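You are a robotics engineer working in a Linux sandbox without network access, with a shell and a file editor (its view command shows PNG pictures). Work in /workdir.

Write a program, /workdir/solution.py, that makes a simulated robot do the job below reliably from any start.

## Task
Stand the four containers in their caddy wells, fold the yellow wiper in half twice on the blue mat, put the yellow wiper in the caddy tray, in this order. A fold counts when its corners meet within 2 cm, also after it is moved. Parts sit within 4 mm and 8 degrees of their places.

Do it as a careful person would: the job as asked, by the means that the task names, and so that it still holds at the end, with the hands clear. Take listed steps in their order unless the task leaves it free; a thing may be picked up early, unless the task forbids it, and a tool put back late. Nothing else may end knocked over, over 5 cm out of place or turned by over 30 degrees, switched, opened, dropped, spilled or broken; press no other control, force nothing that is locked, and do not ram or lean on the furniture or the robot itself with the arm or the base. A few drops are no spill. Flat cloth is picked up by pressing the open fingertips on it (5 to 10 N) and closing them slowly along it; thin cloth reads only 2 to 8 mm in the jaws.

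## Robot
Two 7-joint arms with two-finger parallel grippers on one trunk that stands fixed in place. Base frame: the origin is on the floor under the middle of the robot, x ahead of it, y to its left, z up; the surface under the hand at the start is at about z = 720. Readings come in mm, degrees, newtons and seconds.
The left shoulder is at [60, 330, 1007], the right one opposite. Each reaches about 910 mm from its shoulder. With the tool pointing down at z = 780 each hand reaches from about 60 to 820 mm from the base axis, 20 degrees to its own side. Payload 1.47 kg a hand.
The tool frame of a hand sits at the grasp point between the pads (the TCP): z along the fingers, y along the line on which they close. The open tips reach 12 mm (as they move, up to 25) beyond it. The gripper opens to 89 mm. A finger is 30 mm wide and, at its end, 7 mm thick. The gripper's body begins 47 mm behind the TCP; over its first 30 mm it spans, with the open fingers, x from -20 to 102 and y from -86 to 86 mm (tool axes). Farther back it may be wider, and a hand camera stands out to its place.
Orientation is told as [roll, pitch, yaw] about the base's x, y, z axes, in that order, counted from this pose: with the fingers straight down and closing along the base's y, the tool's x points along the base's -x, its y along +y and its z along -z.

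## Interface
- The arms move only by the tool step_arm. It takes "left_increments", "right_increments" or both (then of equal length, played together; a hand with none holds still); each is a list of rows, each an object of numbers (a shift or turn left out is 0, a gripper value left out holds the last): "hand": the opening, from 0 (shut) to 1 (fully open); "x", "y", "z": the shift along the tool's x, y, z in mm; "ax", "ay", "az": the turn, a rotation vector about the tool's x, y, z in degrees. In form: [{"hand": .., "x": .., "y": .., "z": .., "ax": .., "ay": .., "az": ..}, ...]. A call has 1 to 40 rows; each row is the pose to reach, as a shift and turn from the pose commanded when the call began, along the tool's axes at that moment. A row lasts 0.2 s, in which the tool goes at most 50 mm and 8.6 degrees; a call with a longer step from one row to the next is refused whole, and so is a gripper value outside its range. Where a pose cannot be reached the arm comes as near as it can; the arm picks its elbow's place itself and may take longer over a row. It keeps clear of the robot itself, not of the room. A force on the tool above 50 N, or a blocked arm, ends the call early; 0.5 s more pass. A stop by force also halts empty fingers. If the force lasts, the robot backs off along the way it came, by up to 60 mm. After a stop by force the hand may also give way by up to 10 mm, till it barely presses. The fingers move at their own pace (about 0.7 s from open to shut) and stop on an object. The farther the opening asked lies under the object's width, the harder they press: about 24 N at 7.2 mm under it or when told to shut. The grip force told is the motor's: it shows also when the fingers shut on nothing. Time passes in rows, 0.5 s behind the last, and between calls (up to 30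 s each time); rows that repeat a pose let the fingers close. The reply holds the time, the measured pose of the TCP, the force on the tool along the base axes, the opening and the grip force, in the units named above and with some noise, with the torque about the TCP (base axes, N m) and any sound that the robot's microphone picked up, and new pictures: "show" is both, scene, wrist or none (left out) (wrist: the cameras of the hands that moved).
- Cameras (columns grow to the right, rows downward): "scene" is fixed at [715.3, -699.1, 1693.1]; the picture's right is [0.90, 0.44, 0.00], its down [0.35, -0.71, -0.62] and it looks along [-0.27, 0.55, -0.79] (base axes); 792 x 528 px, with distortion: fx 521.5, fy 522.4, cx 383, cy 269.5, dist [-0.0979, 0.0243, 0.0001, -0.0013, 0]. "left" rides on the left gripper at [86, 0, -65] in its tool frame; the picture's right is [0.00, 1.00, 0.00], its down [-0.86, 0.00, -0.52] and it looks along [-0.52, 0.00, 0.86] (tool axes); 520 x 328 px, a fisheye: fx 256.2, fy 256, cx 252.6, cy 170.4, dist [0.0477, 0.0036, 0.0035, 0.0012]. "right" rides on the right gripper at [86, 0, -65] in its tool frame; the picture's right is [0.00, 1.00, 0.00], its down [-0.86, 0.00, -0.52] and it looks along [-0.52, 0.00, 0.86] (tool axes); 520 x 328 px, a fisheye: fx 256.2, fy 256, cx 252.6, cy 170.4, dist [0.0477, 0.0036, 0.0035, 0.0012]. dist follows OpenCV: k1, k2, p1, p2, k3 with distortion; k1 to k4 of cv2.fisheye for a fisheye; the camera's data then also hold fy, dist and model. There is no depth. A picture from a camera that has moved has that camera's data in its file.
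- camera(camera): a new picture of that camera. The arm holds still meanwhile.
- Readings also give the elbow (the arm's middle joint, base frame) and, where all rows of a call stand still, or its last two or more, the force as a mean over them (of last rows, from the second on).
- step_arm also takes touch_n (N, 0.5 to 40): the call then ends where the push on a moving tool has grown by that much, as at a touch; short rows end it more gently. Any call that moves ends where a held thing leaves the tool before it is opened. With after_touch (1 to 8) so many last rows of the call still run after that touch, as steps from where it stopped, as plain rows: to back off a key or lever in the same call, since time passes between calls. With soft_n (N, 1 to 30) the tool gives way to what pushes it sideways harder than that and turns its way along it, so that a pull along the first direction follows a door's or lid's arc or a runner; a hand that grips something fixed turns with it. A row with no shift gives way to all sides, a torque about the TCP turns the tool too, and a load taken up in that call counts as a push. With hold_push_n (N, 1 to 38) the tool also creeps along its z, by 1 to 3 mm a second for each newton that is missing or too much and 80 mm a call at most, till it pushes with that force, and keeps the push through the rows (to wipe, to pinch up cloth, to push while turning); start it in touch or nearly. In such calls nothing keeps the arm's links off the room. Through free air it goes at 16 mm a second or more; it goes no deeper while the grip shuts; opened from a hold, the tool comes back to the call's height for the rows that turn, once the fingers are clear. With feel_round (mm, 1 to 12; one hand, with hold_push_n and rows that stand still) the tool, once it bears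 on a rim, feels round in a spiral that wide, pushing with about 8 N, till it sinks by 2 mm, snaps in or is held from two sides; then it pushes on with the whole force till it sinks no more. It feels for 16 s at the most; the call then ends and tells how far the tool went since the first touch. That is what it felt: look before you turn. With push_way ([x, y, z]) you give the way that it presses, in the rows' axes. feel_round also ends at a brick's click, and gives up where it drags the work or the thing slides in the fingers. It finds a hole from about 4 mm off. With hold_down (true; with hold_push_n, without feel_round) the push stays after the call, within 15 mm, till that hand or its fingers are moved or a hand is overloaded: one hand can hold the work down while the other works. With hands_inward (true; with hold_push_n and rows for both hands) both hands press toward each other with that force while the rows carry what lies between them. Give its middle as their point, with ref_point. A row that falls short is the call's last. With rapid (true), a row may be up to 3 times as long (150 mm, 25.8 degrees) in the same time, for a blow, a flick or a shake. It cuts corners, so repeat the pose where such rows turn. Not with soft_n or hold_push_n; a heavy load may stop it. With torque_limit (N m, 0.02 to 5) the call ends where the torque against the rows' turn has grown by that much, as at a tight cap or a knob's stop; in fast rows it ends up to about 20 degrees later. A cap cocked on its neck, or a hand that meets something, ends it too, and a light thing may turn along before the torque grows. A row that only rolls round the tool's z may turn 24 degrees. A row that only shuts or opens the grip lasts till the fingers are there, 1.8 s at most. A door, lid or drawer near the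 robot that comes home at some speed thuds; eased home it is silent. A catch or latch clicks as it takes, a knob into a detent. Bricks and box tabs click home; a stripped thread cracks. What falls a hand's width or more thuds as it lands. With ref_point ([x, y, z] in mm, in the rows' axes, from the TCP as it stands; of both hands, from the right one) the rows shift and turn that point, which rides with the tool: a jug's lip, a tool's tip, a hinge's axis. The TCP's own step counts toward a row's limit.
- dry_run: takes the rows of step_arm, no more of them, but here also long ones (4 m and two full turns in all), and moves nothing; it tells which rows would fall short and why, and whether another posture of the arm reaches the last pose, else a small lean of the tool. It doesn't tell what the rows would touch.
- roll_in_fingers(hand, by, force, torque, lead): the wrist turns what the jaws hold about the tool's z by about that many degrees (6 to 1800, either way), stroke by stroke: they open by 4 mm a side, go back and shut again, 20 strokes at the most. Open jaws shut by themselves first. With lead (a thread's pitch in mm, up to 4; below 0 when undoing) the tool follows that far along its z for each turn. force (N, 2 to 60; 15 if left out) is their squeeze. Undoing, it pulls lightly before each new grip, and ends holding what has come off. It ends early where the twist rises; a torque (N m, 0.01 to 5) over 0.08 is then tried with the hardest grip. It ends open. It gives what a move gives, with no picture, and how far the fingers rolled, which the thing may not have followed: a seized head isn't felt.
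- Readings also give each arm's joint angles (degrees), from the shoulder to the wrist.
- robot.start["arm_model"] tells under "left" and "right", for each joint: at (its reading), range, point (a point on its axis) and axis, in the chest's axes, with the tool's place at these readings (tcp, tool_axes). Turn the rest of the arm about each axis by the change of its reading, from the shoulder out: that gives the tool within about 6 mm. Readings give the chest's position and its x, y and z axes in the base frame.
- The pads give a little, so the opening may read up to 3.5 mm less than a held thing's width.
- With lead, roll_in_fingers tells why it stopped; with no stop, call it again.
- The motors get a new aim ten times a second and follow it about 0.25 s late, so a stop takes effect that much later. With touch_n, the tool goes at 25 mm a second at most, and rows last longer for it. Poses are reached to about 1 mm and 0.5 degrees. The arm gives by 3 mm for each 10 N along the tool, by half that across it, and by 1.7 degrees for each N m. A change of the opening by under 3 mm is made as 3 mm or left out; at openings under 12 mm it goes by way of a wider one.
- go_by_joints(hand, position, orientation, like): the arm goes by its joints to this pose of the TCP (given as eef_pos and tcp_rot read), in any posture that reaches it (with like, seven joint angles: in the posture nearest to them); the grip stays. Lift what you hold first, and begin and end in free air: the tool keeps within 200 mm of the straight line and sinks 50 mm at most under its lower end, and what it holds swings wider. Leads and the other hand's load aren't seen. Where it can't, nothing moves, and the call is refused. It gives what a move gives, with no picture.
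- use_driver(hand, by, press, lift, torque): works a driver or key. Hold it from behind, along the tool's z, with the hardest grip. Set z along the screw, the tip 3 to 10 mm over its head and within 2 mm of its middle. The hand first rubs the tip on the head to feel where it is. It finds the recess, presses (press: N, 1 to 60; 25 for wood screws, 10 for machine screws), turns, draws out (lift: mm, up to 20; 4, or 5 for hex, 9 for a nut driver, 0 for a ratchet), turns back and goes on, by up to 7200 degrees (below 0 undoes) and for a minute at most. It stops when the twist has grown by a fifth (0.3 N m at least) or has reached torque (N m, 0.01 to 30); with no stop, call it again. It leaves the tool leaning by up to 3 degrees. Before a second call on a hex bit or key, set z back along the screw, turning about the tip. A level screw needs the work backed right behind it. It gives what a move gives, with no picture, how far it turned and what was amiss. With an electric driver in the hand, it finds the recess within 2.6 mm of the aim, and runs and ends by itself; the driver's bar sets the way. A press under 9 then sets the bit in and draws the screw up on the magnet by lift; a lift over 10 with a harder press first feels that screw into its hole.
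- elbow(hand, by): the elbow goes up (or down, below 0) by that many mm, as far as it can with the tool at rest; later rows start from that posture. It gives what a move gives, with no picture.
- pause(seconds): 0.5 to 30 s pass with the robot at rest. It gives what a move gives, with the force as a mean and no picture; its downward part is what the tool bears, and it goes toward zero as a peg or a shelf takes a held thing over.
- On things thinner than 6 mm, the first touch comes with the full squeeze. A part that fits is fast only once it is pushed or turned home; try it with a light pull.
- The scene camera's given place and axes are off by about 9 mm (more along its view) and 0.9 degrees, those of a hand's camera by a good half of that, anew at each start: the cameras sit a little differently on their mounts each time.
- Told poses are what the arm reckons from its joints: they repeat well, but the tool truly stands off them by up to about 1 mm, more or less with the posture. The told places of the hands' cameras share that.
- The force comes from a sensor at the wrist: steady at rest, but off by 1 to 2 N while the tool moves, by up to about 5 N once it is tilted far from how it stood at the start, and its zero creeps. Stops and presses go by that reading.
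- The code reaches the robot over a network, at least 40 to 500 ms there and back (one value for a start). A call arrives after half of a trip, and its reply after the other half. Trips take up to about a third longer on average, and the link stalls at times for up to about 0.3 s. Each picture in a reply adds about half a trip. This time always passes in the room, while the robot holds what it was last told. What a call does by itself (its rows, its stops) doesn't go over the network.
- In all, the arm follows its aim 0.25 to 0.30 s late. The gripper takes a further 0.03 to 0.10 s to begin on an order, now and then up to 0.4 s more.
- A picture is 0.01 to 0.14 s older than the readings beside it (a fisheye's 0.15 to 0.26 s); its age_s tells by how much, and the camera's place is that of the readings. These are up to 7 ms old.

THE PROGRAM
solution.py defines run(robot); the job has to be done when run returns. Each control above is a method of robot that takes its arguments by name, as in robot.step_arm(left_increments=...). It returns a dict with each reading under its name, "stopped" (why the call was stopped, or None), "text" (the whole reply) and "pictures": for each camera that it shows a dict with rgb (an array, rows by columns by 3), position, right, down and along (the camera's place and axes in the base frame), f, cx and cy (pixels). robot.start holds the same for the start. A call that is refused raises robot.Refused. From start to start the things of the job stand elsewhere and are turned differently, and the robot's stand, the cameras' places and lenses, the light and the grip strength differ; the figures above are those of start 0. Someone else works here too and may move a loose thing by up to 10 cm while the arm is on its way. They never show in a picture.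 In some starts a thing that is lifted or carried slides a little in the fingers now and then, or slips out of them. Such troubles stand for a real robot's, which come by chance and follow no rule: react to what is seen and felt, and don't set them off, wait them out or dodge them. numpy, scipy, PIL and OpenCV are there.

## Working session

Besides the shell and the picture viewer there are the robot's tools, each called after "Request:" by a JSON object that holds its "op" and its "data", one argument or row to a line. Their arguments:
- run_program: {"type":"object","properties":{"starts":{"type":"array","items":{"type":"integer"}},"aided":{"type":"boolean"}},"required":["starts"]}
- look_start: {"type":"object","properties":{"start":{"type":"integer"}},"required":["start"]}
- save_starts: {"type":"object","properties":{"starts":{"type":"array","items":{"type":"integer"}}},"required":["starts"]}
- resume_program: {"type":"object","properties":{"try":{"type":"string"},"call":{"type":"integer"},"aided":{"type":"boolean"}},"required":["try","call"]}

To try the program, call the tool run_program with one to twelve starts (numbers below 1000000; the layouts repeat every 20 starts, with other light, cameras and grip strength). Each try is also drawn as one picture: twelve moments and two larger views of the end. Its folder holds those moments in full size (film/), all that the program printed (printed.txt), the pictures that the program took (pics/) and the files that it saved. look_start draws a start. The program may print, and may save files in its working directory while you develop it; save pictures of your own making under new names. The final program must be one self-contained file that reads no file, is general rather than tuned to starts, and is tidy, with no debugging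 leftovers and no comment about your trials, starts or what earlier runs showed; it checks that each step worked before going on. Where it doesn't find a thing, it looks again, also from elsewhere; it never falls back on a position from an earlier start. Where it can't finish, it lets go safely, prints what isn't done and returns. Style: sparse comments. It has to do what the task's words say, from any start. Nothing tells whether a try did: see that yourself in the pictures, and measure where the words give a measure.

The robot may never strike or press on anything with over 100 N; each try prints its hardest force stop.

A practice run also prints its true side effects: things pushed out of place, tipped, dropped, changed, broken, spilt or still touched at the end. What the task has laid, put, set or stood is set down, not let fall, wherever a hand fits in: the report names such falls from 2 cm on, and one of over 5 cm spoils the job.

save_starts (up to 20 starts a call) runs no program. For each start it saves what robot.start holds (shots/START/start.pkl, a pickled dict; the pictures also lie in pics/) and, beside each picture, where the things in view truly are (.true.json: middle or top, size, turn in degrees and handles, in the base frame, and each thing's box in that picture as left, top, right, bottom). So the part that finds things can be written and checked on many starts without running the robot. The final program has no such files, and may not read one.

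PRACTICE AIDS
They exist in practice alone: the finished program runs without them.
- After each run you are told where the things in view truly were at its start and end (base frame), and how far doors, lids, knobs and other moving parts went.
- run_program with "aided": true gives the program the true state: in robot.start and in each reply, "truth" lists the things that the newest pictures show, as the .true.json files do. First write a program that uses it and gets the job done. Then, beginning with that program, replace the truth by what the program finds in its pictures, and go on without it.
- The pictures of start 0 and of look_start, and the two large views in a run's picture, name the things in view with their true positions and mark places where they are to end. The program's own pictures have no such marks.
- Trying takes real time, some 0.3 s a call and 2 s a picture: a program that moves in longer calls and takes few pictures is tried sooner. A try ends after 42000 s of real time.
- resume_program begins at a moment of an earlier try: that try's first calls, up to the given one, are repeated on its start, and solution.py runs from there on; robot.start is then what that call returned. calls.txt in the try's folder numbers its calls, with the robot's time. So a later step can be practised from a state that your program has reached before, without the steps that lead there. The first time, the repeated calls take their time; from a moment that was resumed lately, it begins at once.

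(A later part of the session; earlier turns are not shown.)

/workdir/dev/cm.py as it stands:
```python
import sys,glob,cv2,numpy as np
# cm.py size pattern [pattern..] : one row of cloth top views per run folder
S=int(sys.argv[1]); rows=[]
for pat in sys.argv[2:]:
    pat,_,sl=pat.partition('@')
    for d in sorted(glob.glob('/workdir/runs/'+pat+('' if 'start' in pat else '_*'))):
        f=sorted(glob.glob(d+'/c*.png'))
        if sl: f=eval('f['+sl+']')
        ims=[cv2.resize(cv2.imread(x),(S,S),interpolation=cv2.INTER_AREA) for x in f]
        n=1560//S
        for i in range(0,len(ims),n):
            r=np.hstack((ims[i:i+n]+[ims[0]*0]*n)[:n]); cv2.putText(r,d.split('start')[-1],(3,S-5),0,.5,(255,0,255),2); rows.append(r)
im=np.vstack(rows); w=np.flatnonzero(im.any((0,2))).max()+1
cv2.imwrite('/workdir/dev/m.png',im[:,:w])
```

Request:
{"op": "resume_program", "data": {
  "try": "116_start14",
  "call": 246,
  "aided": true
}}

```text
start 14: the program crashed; ended at 448 s after 30 calls; force stops 0; side effects: none; picture: runs/129_start14/film.png
truly, at the start (base frame, mm): rinse bottle middle [330.0, 550.0, 790.0], turned 102.0 degrees; swab canister middle [303.0, 318.0, 773.0], turned -148.0 degrees; duster can middle [529.0, 470.0, 782.0], turned -180.0 degrees; lens fluid vial middle [405.0, 590.0, 764.0], turned -7.0 degrees; yellow wiper middle [399.0, 60.0, 734.0], its own corners [[440.0, 83.0, 721.0], [490.0, 24.0, 740.0], [284.0, 4.0, 721.0], [403.0, 140.0, 721.0]], 29% lying open; blue mat top [430.0, 70.0, 720.0], turned -90.0 degrees; caddy tray top [370.0, -240.0, 724.0], turned -90.0 degrees; laser line leaflet middle [741.0, 50.0, 853.0], turned 90.0 degrees; wipe-down caddy middle [406.0, -240.0, 737.0], turned -90.0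 degrees
truly, at the end (base frame, mm): rinse bottle middle [510.0, -156.0, 794.0], turned 100.0 degrees; swab canister middle [510.0, -335.0, 777.0], turned -147.0 degrees; duster can middle [511.0, -276.0, 786.0], turned -179.0 degrees; lens fluid vial middle [509.0, -219.0, 768.0], turned 173.0 degrees; yellow wiper middle [400.0, 137.0, 722.0], its own corners [[530.0, 235.0, 722.0], [241.0, 173.0, 721.0], [241.0, 174.0, 724.0], [528.0, 234.0, 728.0]], 51% lying open; blue mat top [430.0, 70.0, 720.0], turned -90.0 degrees; caddy tray top [370.0, -239.0, 724.0], turned -90.0 degrees; wipe-down caddy middle [406.0, -239.0, 737.0], turned -90.0 degrees; laser line leaflet middle [741.0, 50.0, 853.0], turned 90.0 degrees
Traceback (most recent call last):
  File "solution.py", line 1913, in run
    arms.go({h: p._replace(z=760) for h, p in poses.items()}); arms.go({h: p._replace(z=760) for h, p in poses.items()}, opening=o); arms.go(poses, speed=90)
    ~~~~~~~^^^^^^^^^^^^^^^^^^^^^^^^^^^^^^^^^^^^^^^^^^^^^^^^^^
  File "solution.py", line 244, in go
    raise Trouble(f"a move ended early ({stopped or 'out of reach'})")
<run_path>.Trouble: a move ended early (stopped in row 1 (left hand): the held thing left the tool; the commanded pose is now the measured one)
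```

```bash
cd /workdir; ls -d runs/12[89]* runs/13*; cat runs/12[89]_start14/log.txt | grep -v "elbow\| T " | cut -c1-200
```

```text
runs/128_start14
runs/129_start14
case {'two': 1, 'os': (76, 64, 76, 64), 'probe': 1}
  rect [399.  137.3] 11.61 [295.5 146.5]
  LOCAL strip [[151,72,1],[-147,73,1],[-147,73,3],[149,71,8]]
  press {'left': (6.1, 747.7), 'right': (10.2, 746.7)}
  LOCAL pinched 76 [[121,75,2],[-114,77,1],[-114,77,3],[118,74,8]]
  unpinch None [(np.float64(737.1), np.float64(7.3)), (np.float64(736.1), np.float64(4.0))]
  LOCAL undone [[145,64,1],[-148,76,1],[-149,76,4],[143,63,8]]
  press {'left': (6.4, 747.4), 'right': (9.3, 746.3)}
  LOCAL pinched 64 [[120,64,2],[-117,77,1],[-118,78,3],[117,63,8]]
  unpinch None [(np.float64(741.4), np.float64(4.4)), (np.float64(739.8), np.float64(5.0))]
  LOCAL undone [[147,61,1],[-148,76,1],[-148,77,4],[144,61,8]]
  press {'left': (6.7, 747.7), 'right': (6.7, 746.6)}
  LOCAL pinched 76 [[118,60,1],[-115,77,1],[-116,77,3],[116,59,8]]
  unpinch None [(np.float64(737.3), np.float64(5.6)), (np.float64(736.5), np.float64(6.3))]
  LOCAL undone [[147,59,1],[-149,77,1],[-149,77,3],[146,58,8]]
  press {'left': (6.7, 747.8), 'right': (8.0, 746.7)}
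  LOCAL pinched 64 [[119,59,2],[-118,77,1],[-118,78,3],[118,58,8]]
  LOCAL laid [[-116,61,2],[-116,82,1],[-116,80,3],[-115,60,1]]
  rect [391.5 136.9] -3.49 [151.  158.5]
  PACKET size [151.  158.5] diagonal 131.51 true ([[-7, 8, 7, -8], [7, -7, -7, 7], [2, 1, 4, 1]], 22)
  press {'left': (0.0, 752.3)}
probe 36 2
([[-8, 9, 7, -8], [7, -7, -9, 8], [2, 1, 3, 1]], 23)
  press {'left': (1.6, 750.0)}
probe 44 2
([[-5, 11, 1, -7], [9, -4, -15, 9], [2, 1, 15, 1]], 29)
  press {'left': (2.6, 749.4)}
probe 36 4
([[-5, 11, 1, -7], [10, -4, -15, 10], [2, 1, 11, 1]], 27)
  press {'left': (3.2, 749.5)}
probe 44 3.50
([[-6, 7, 7, -9], [6, -11, -2, 7], [3, 2, 19, 1]], 26)
  press {'left': (3.2, 749.2)}
probe 36 7
([[-7, 9, 7, -9], [7, -9, -4, 6], [2, 1, 19, 1]], 26)
wall 602.16 Mon Jan  4 12:36:24 2027
case {'two': 0, 'os': (64, 76, 64, 84)}
  rect [399.3 137.3] 11.63 [295.5 146.5]
  LOCAL strip [[150,72,1],[-147,73,1],[-147,73,3],[148,71,8]]
  press {'left': (5.1, 746.8)}
  LOCAL pinched 64 [[122,69,1],[-117,70,1],[-118,70,4],[119,69,9]]
  unpinch None [(np.float64(740.4), np.float64(7.4))]
  LOCAL undone [[149,71,2],[-149,71,1],[-149,72,4],[147,70,8]]
  press {'left': (4.8, 746.8)}
  LOCAL pinched 76 [[120,68,2],[-117,68,1],[-117,68,4],[118,67,9]]
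  unpinch None [(np.float64(736.6), np.float64(6.1))]
  LOCAL undone [[149,70,1],[-148,70,1],[-148,71,3],[147,69,8]]
  press {'left': (11.5, 747.2)}
  LOCAL pinched 64 [[127,67,1],[-121,67,1],[-122,67,5],[125,67,8]]
  unpinch None [(np.float64(741.3), np.float64(7.3))]
  LOCAL undone [[148,69,1],[-147,66,1],[-147,68,4],[146,68,8]]
  SHORT stopped in row 1 (left hand): the held thing left the tool; the commanded pose is now the measured one [[398, 138, 756, 102, 0, 0], [400, -212, 980, 180, 0, 0]] t 448.10ls: cannot access 'runs/13*': No such file or directory
```

```bash
cd /workdir && python3 dev/cm.py 195 127_start11 127_start18 "127_start12@[7:]"; grep -E "T hang" runs/127_start11/log.txt | cut -c1-140
```

```text
  T hang [[405,206,1004],[423,180,923],[392,141,796],[398,236,875]] d [87,136,124,133,218,78] 0.14
  T hang [[402,213,1003],[404,165,899],[387,-74,1047],[362,107,899]] d [115,282,235,154,291,72] 0.18
  T hang [[395,184,802],[365,-43,802],[392,-64,1045],[378,223,1032]] d [229,245,288,234,347,352] 0.12
  T hang [[395,-40,1050],[417,-75,835],[497,161,838],[392,220,1041]] d [219,249,236,260,309,361] 0.15
  T hang [[393,-23,1049],[387,184,1030],[382,195,798],[368,32,857]] d [208,232,174,201,333,231] 0.14
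  T hang [[409,52,848],[393,199,1029],[381,-50,1045],[430,-31,795]] d [234,250,255,101,224,330] 0.14
  T hang [[411,182,798],[461,-43,886],[392,-62,1050],[381,220,1043]] d [247,179,282,250,351,317] 0.15
  T hang [[393,-52,1054],[431,-23,826],[487,32,930],[392,226,1042]] d [233,130,243,278,177,332] 0.15
  T hang [[393,-35,1054],[381,202,1034],[420,161,770],[354,-14,863]] d [238,270,209,196,346,277] 0.15
  T hang [[419,69,796],[393,203,1036],[382,-45,1047],[458,-38,805]] d [276,248,254,114,278,340] 0.13
  T hang [[379,181,807],[477,-14,891],[393,-63,1046],[382,217,1042]] d [234,183,280,238,342,292] 0.14
  T hang [[394,-50,1051],[442,-33,831],[411,54,871],[392,222,1043]] d [226,101,241,272,209,335] 0.15
  T hang [[391,-32,1051],[387,193,1030],[431,187,795],[373,-9,875]] d [226,239,219,178,339,255] 0.15Traceback (most recent call last):
  File "/workdir/dev/cm.py", line 8, in <module>
    if sl: f=eval('f['+sl+']')
             ~~~~^^^^^^^^^^^^^
  File "<string>", line 1
    f[[7:]]
        ^
SyntaxError: invalid syntax
```

View /workdir/dev/m.png

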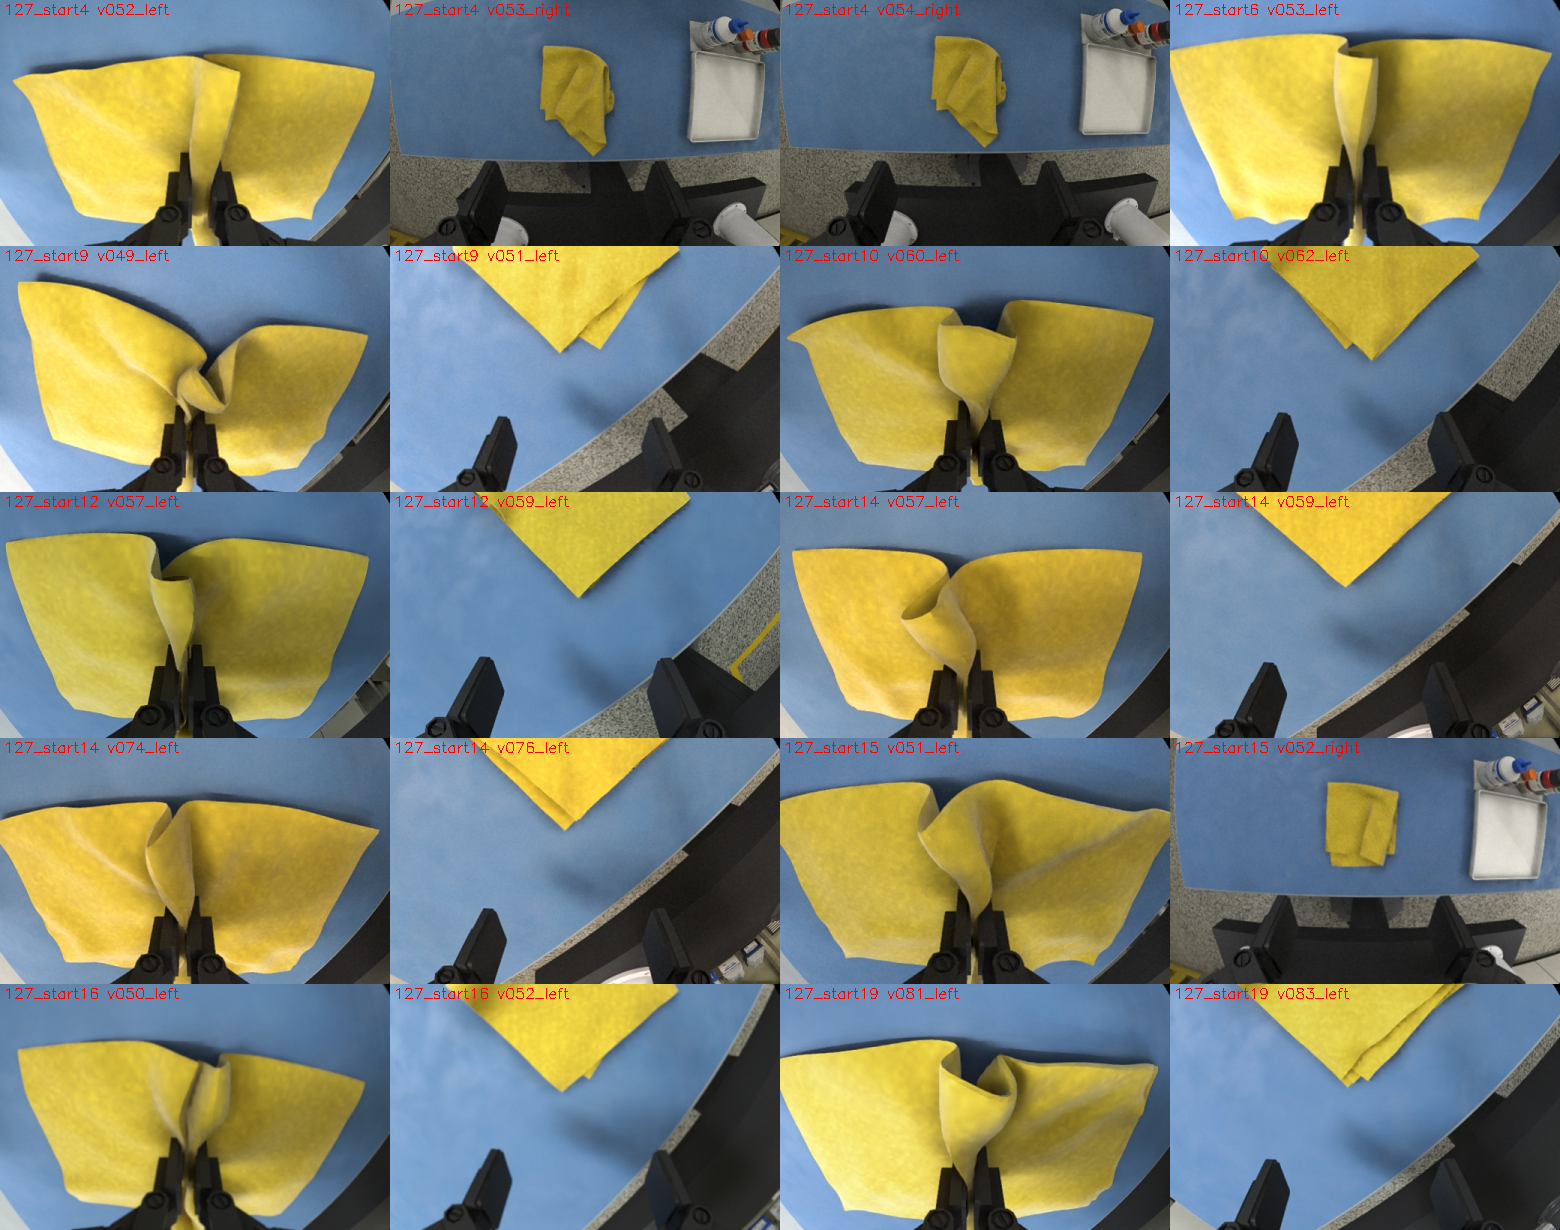

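```bash
cd /workdir; ls; wc -l src/*.py dev/m2.py; cat mk.sh; cat dev/m2.py; nproc
```

```text
__pycache__
dev
mk.sh
pics
runs
shots
solution.py
src
start0
  281 src/p1_base.py
  384 src/p2_vision.py
  532 src/p3_bench.py
  577 src/p4_cloth.py
   10 dev/m2.py
 1784 total
#!/bin/sh
cd /workdir; cat src/p*.py dev/dbg.py "$@" > solution.py; python3 -m py_compile solution.py
SPREAD_ROUNDS, FOLD_TRIES, FOLDS_WANTED, TIME_CAP, VARIANTS = 20, 6, 3, 740, [76, 84]
_run = run
def run(robot):
    try:
        _run(robot)
    except TimeUp:
        note("RESULT timeup")
    except Exception as t:
        import traceback; note("CRASH", traceback.format_exc()[-900:])
    note("wall", time.time() - _D["t0"])
2
```

```bash
cd /workdir; cat src/p1_base.py
```

```text
"""Stand four containers in their wells, fold the wiper twice and put it in the tray.

Lengths are in mm, angles in degrees, all in the base frame.
"""
import itertools
from collections import namedtuple
from contextlib import suppress

import cv2
import numpy as np
from scipy import ndimage
from scipy.optimize import least_squares
from scipy.spatial.transform import Rotation

HANDS = ("left", "right")
SIDE = {"left": 1, "right": -1}
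OTHER = {"left": "right", "right": "left"}
SHOULDER = {"left": np.array([60.0, 330.0, 1007.0]), "right": np.array([60.0, -330.0, 1007.0])}
ARM_SPAN, WRIST_BACK, WRIST_SIDE = 649.0, 247.0, 76.0
CAMERA_MOUNT = np.array([86.0, 0.0, -65.0])
JAW_SPAN, FINGERTIP = 89.0, 24.0
MAT_Z, MAT_DEPTH = 720.0, 410.0
VIEW_PITCH = 19.0

# A tool pose: yaw 0 has the camera on the robot's side, pitch tips the fingers toward the camera, roll sideways.
Pose = namedtuple("Pose", "x y z yaw pitch roll", defaults=(0.0, 0.0))


class Trouble(Exception):
    """A step did not work and may be tried again."""


def heading(angle):
    return np.array([np.cos(np.radians(angle)), np.sin(np.radians(angle))])


def bearing(v):
    return np.degrees(np.arctan2(v[1], v[0]))


def wrap(angle, period=360.0):
    return (angle + period / 2) % period - period / 2


def norm(v):
    return np.linalg.norm(v, axis=-1)


def unit(v):
    return v / max(norm(v), 1e-9)


def lift(xy, z):
    xy = np.asarray(xy, float)
    return np.concatenate([xy, np.broadcast_to(z, xy.shape[:-1])[..., None]], -1)


def tool_axes(yaw, pitch=0.0, roll=0.0):
    return Rotation.from_euler("xyz", [roll, pitch, yaw], degrees=True).as_matrix() @ np.diag([-1.0, 1.0, -1.0])


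def turn_of(step):
    """At most how far the tool turns in a step from one pose to another."""
    return np.hypot(np.abs(step[..., 3]) + np.abs(step[..., 5]), step[..., 4])


def azimuth(hand, xy):
    return bearing(np.asarray(xy[:2]) - SHOULDER[hand][:2])


def wrist_turn(hand, pose):
    """Turn of the last joint from its middle, which has the camera pointing away from the shoulder."""
    return wrap(pose.yaw - azimuth(hand, pose) - 180)


def wound(hand, pose):
    """The pose, its yaw counted the way round that keeps the wrist off its stops."""
    return pose._replace(yaw=azimuth(hand, pose) + 180 + wrist_turn(hand, pose))


def arm_span(hand, pose):
    """The distance from the shoulder to the wrist."""
    along = tool_axes(*pose[3:])[:, 2]
    q = np.array(pose[:3]) - WRIST_BACK * along - SHOULDER[hand]
    return np.hypot(q @ along, norm(q - (q @ along) * along) - WRIST_SIDE)


def reach_margin(hand, pose):
    return min(ARM_SPAN - arm_span(hand, pose), arm_span(hand, pose) - 170)


def reachable(hand, pose, margin=12.0, turn=155.0):
    return reach_margin(hand, pose) > margin and abs(wrist_turn(hand, pose)) < turn


def fingertips(pose):
    return pose[:3] + FINGERTIP * tool_axes(*pose[3:])[:, 2]


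def tilted(pose, tilt):
    """The pose, tilted about the fingertips so that they point this way (degrees along x and y)."""
    axes = Rotation.from_rotvec([tilt[1], -tilt[0], 0], degrees=True).as_matrix() @ tool_axes(*pose[3:])
    roll, pitch, yaw = Rotation.from_matrix(axes * [-1, 1, -1]).as_euler("xyz", degrees=True)
    return Pose(*(fingertips(pose) - FINGERTIP * axes[:, 2]), pose.yaw + wrap(yaw - pose.yaw), pitch, roll)


def over_mat(xy, height, yaw):
    """The upright pose that has the fingertips this high over the mat."""
    return Pose(xy[0], xy[1], MAT_Z + FINGERTIP + height, yaw)


def within_reach(hand, pose, least_span=205.0):
    """The pose, tilted as far as the arm needs to reach it."""
    for tilt in np.arange(0, 36, 1.0) * np.sign(arm_span(hand, pose) - ARM_SPAN / 2):
        found = tilted(pose, tilt * heading(azimuth(hand, pose)))
        if least_span < arm_span(hand, found) < ARM_SPAN - 15:
            break
    return found


def view_pose(xy, height, yaw, pitch=VIEW_PITCH):
    """The pose that puts the hand's camera this high over a point of the mat."""
    return Pose(*(lift(xy, MAT_Z + height) - tool_axes(yaw, pitch) @ CAMERA_MOUNT), yaw, pitch)


class View:
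    """A fisheye picture with its camera; `mount` corrects the camera's told place and axes."""

    def __init__(self, picture, mount=np.zeros(6)):
        self.picture = picture
        self.rgb = np.asarray(picture["rgb"], np.float32)
        self.remount(mount)

    def remount(self, mount):
        told = np.array([self.picture[k] for k in ("right", "down", "along")], float).T
        self.origin = np.array(self.picture["position"], float) + told @ mount[:3]
        self.axes = told @ Rotation.from_rotvec(mount[3:], degrees=True).as_matrix()

    def _radius(self, t):
        k, s = self.picture["dist"], t * t
        return t * (1 + s * (k[0] + s * (k[1] + s * (k[2] + s * k[3]))))

    def project(self, points):
        c, q = self.picture, (np.asarray(points, float) - self.origin) @ self.axes
        r = np.maximum(np.hypot(q[..., 0], q[..., 1]), 1e-9)
        scale = self._radius(np.arctan2(r, q[..., 2])) / r
        return q[..., :2] * scale[..., None] * [c["f"], c["fy"]] + [c["cx"], c["cy"]]

    def rays(self, pixels):
        c = self.picture
        q = (np.asarray(pixels, float) - [c["cx"], c["cy"]]) / [c["f"], c["fy"]]
        r = np.maximum(norm(q), 1e-9)
        grid = np.linspace(0, 1.5, 600)
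        t = np.interp(r, self._radius(grid), grid)
        return lift(q * (np.sin(t) / r)[..., None], np.cos(t)) @ self.axes.T

    def on_plane(self, pixels, z):
        d = self.rays(pixels)
        return self.origin[:2] + d[..., :2] * ((z - self.origin[2]) / np.minimum(d[..., 2], -1e-3))[..., None]

    def sees(self, points, border):
        uv = self.project(points)
        return np.all((uv > border) & (uv < np.array(self.rgb.shape[1::-1]) - border), -1)

    def sample(self, image, points):
        """The image's values at these points of the room, zero outside the picture."""
        uv = self.project(points)
        count = uv.size // 2
        padded = np.zeros((-(-count // 512) * 512, 2), np.float32)
        padded[:count] = uv.reshape(-1, 2)
        out = cv2.remap(image, padded.reshape(-1, 512, 2), None, cv2.INTER_LINEAR)
        return out.reshape((-1,) + image.shape[2:])[:count].reshape(uv.shape[:-1] + image.shape[2:])


class Arms:
    """Straight moves in the base frame, for one hand or both."""

    def __init__(self, robot):
        self.robot = robot
        self.state = robot.start

    def read(self, hand, name):
        return np.array(self.state[f"{hand}_{name}"], float)

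    def frame(self, hand):
        roll, pitch, yaw = self.read(hand, "tcp_rot")
        return self.read(hand, "eef_pos"), tool_axes(yaw, pitch, roll)

    def pose(self, hand):
        """The measured pose, its yaw counted the way that the wrist is wound."""
        position, (roll, pitch, yaw) = self.read(hand, "eef_pos"), self.read(hand, "tcp_rot")
        wound = azimuth(hand, position) + 180 + SIDE[hand] * self.read(hand, "joint angles")[6]
        return Pose(*position, wound + wrap(yaw - wound), pitch, roll)

    def width(self, hand):
        return float(self.read(hand, "grip_width"))

    def rows(self, hand, poses, opening=None):
        position, axes = self.frame(hand)
        rows = []
        for pose in poses:
            shift = axes.T @ (np.array(pose[:3]) - position)
            turn = Rotation.from_matrix(axes.T @ tool_axes(*pose[3:])).as_rotvec(degrees=True)
            rows.append(dict(zip(("x", "y", "z", "ax", "ay", "az"), map(float, [*shift, *turn]))))
            if opening is not None:
                rows[-1]["hand"] = float(np.clip(opening / JAW_SPAN, 0, 1))
        return rows

    def send(self, rows, **options):
        try:
            self.state = self.robot.step_arm(**{f"{h}_increments": r for h, r in rows.items()}, **options)
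        except self.robot.Refused as refusal:
            raise Trouble(f"a move was refused ({refusal})") from refusal
        short(self)  #D
        return self.state["stopped"]

    def play(self, tracks, opening=None, **options):
        """Pass through these poses, one a row, with rows put in where a step is too long."""
        paths = np.array([[self.pose(h), *track] for h, track in tracks.items()])
        paths[..., 3] = np.unwrap(paths[..., 3], period=360)
        steps = np.diff(paths, axis=1)
        parts = 1 + np.maximum(norm(steps[..., :3]) / 49.5, turn_of(steps) / 8.4).max(0).astype(int)
        paths = paths[:, :1] + np.cumsum(np.repeat(steps / parts[:, None], parts, 1), 1)
        for first in range(0, paths.shape[1], 40):
            stopped = self.send({h: self.rows(h, p[first:first + 40], opening) for h, p in zip(tracks, paths)}, **options)
            if stopped:
                return stopped
        return None

    def move(self, goals, speed=200.0, opening=None, rest=0, **options):
        """Go straight to the goals."""
        legs, steps = {}, 1
        for hand, goal in goals.items():
            legs[hand] = start, end = np.array([self.pose(hand), wound(hand, goal)])
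            steps = max(steps, norm(end[:3] - start[:3]) / (0.2 * speed), turn_of(end - start) / 8)
        shares = np.r_[np.linspace(0, 1, int(np.ceil(steps)) + 1)[1:], np.ones(rest)]
        return self.play({h: [Pose(*(a + (b - a) * s)) for s in shares] for h, (a, b) in legs.items()},
                         opening, **options)

    def go(self, goals, **options):
        stopped = self.move(goals, **options)
        short = [h for h, goal in goals.items() if norm(self.read(h, "eef_pos") - goal[:3]) > 8]
        if stopped or short:
            raise Trouble(f"a move ended early ({stopped or 'out of reach'})")

    def rise(self, hands, z, **options):
        low = {h: self.pose(h)._replace(z=z) for h in hands if self.pose(h).z < z - 2}
        low = {h: pose if reach_margin(h, pose) > 8 else within_reach(h, pose) for h, pose in low.items()}
        if low:
            self.move(low, **options)

    def grip(self, hands, opening):
        return self.send({h: [{"hand": float(np.clip(opening / JAW_SPAN, 0, 1))}] for h in hands})

    def feel_down(self, hand, z, force=4.0, speed=12.0):
        """Lower the hand to z or to a touch; tells whether it touched."""
        return bool(self.move({hand: self.pose(hand)._replace(z=z)}, speed=speed, touch_n=force))

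    def raise_elbows(self, hands=HANDS):
        """Straight moves let the elbows sink sideways, where they meet the trunk or the other arm."""
        for hand in hands:
            aside = (self.read(hand, "elbow") - SHOULDER[hand])[:2] @ heading(azimuth(hand, self.pose(hand)) + 90)
            if abs(aside) > 60:
                before = np.r_[self.pose(hand), self.state["t"]]  #D
                with suppress(self.robot.Refused):
                    self.state = self.robot.elbow(hand=hand, by=250)
                note("  elbow", hand, round(aside), round((self.read(hand, "elbow") - SHOULDER[hand])[:2] @ heading(azimuth(hand, self.pose(hand)) + 90)), np.r_[self.pose(hand), self.state["t"]] - before)  #D

    def park(self, hands):
        """Bring the hands to their own sides, with the elbows up."""
        homes = {h: Pose(380.0, 550.0 if h == "left" else -480.0, 1020.0, 180.0) for h in hands}
        away = [h for h in hands if norm(self.read(h, "eef_pos") - homes[h][:3]) > 10]
        self.rise(away, 930.0)
        if away:
            self.move({h: homes[h] for h in away}, speed=240)
        for hand in away:
            if abs(self.read(hand, "joint angles")[2]) > 35 or norm(self.read(hand, "eef_pos") - homes[hand][:3]) > 10:
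                like = [-SIDE[hand] * azimuth(hand, homes[hand]), -20, 0, 125, 0, 75, 0]
                with suppress(self.robot.Refused):
                    self.state = self.robot.go_by_joints(hand=hand, position=list(homes[hand][:3]),
                                                         orientation=[0, 0, 180], like=[float(a) for a in like])
```

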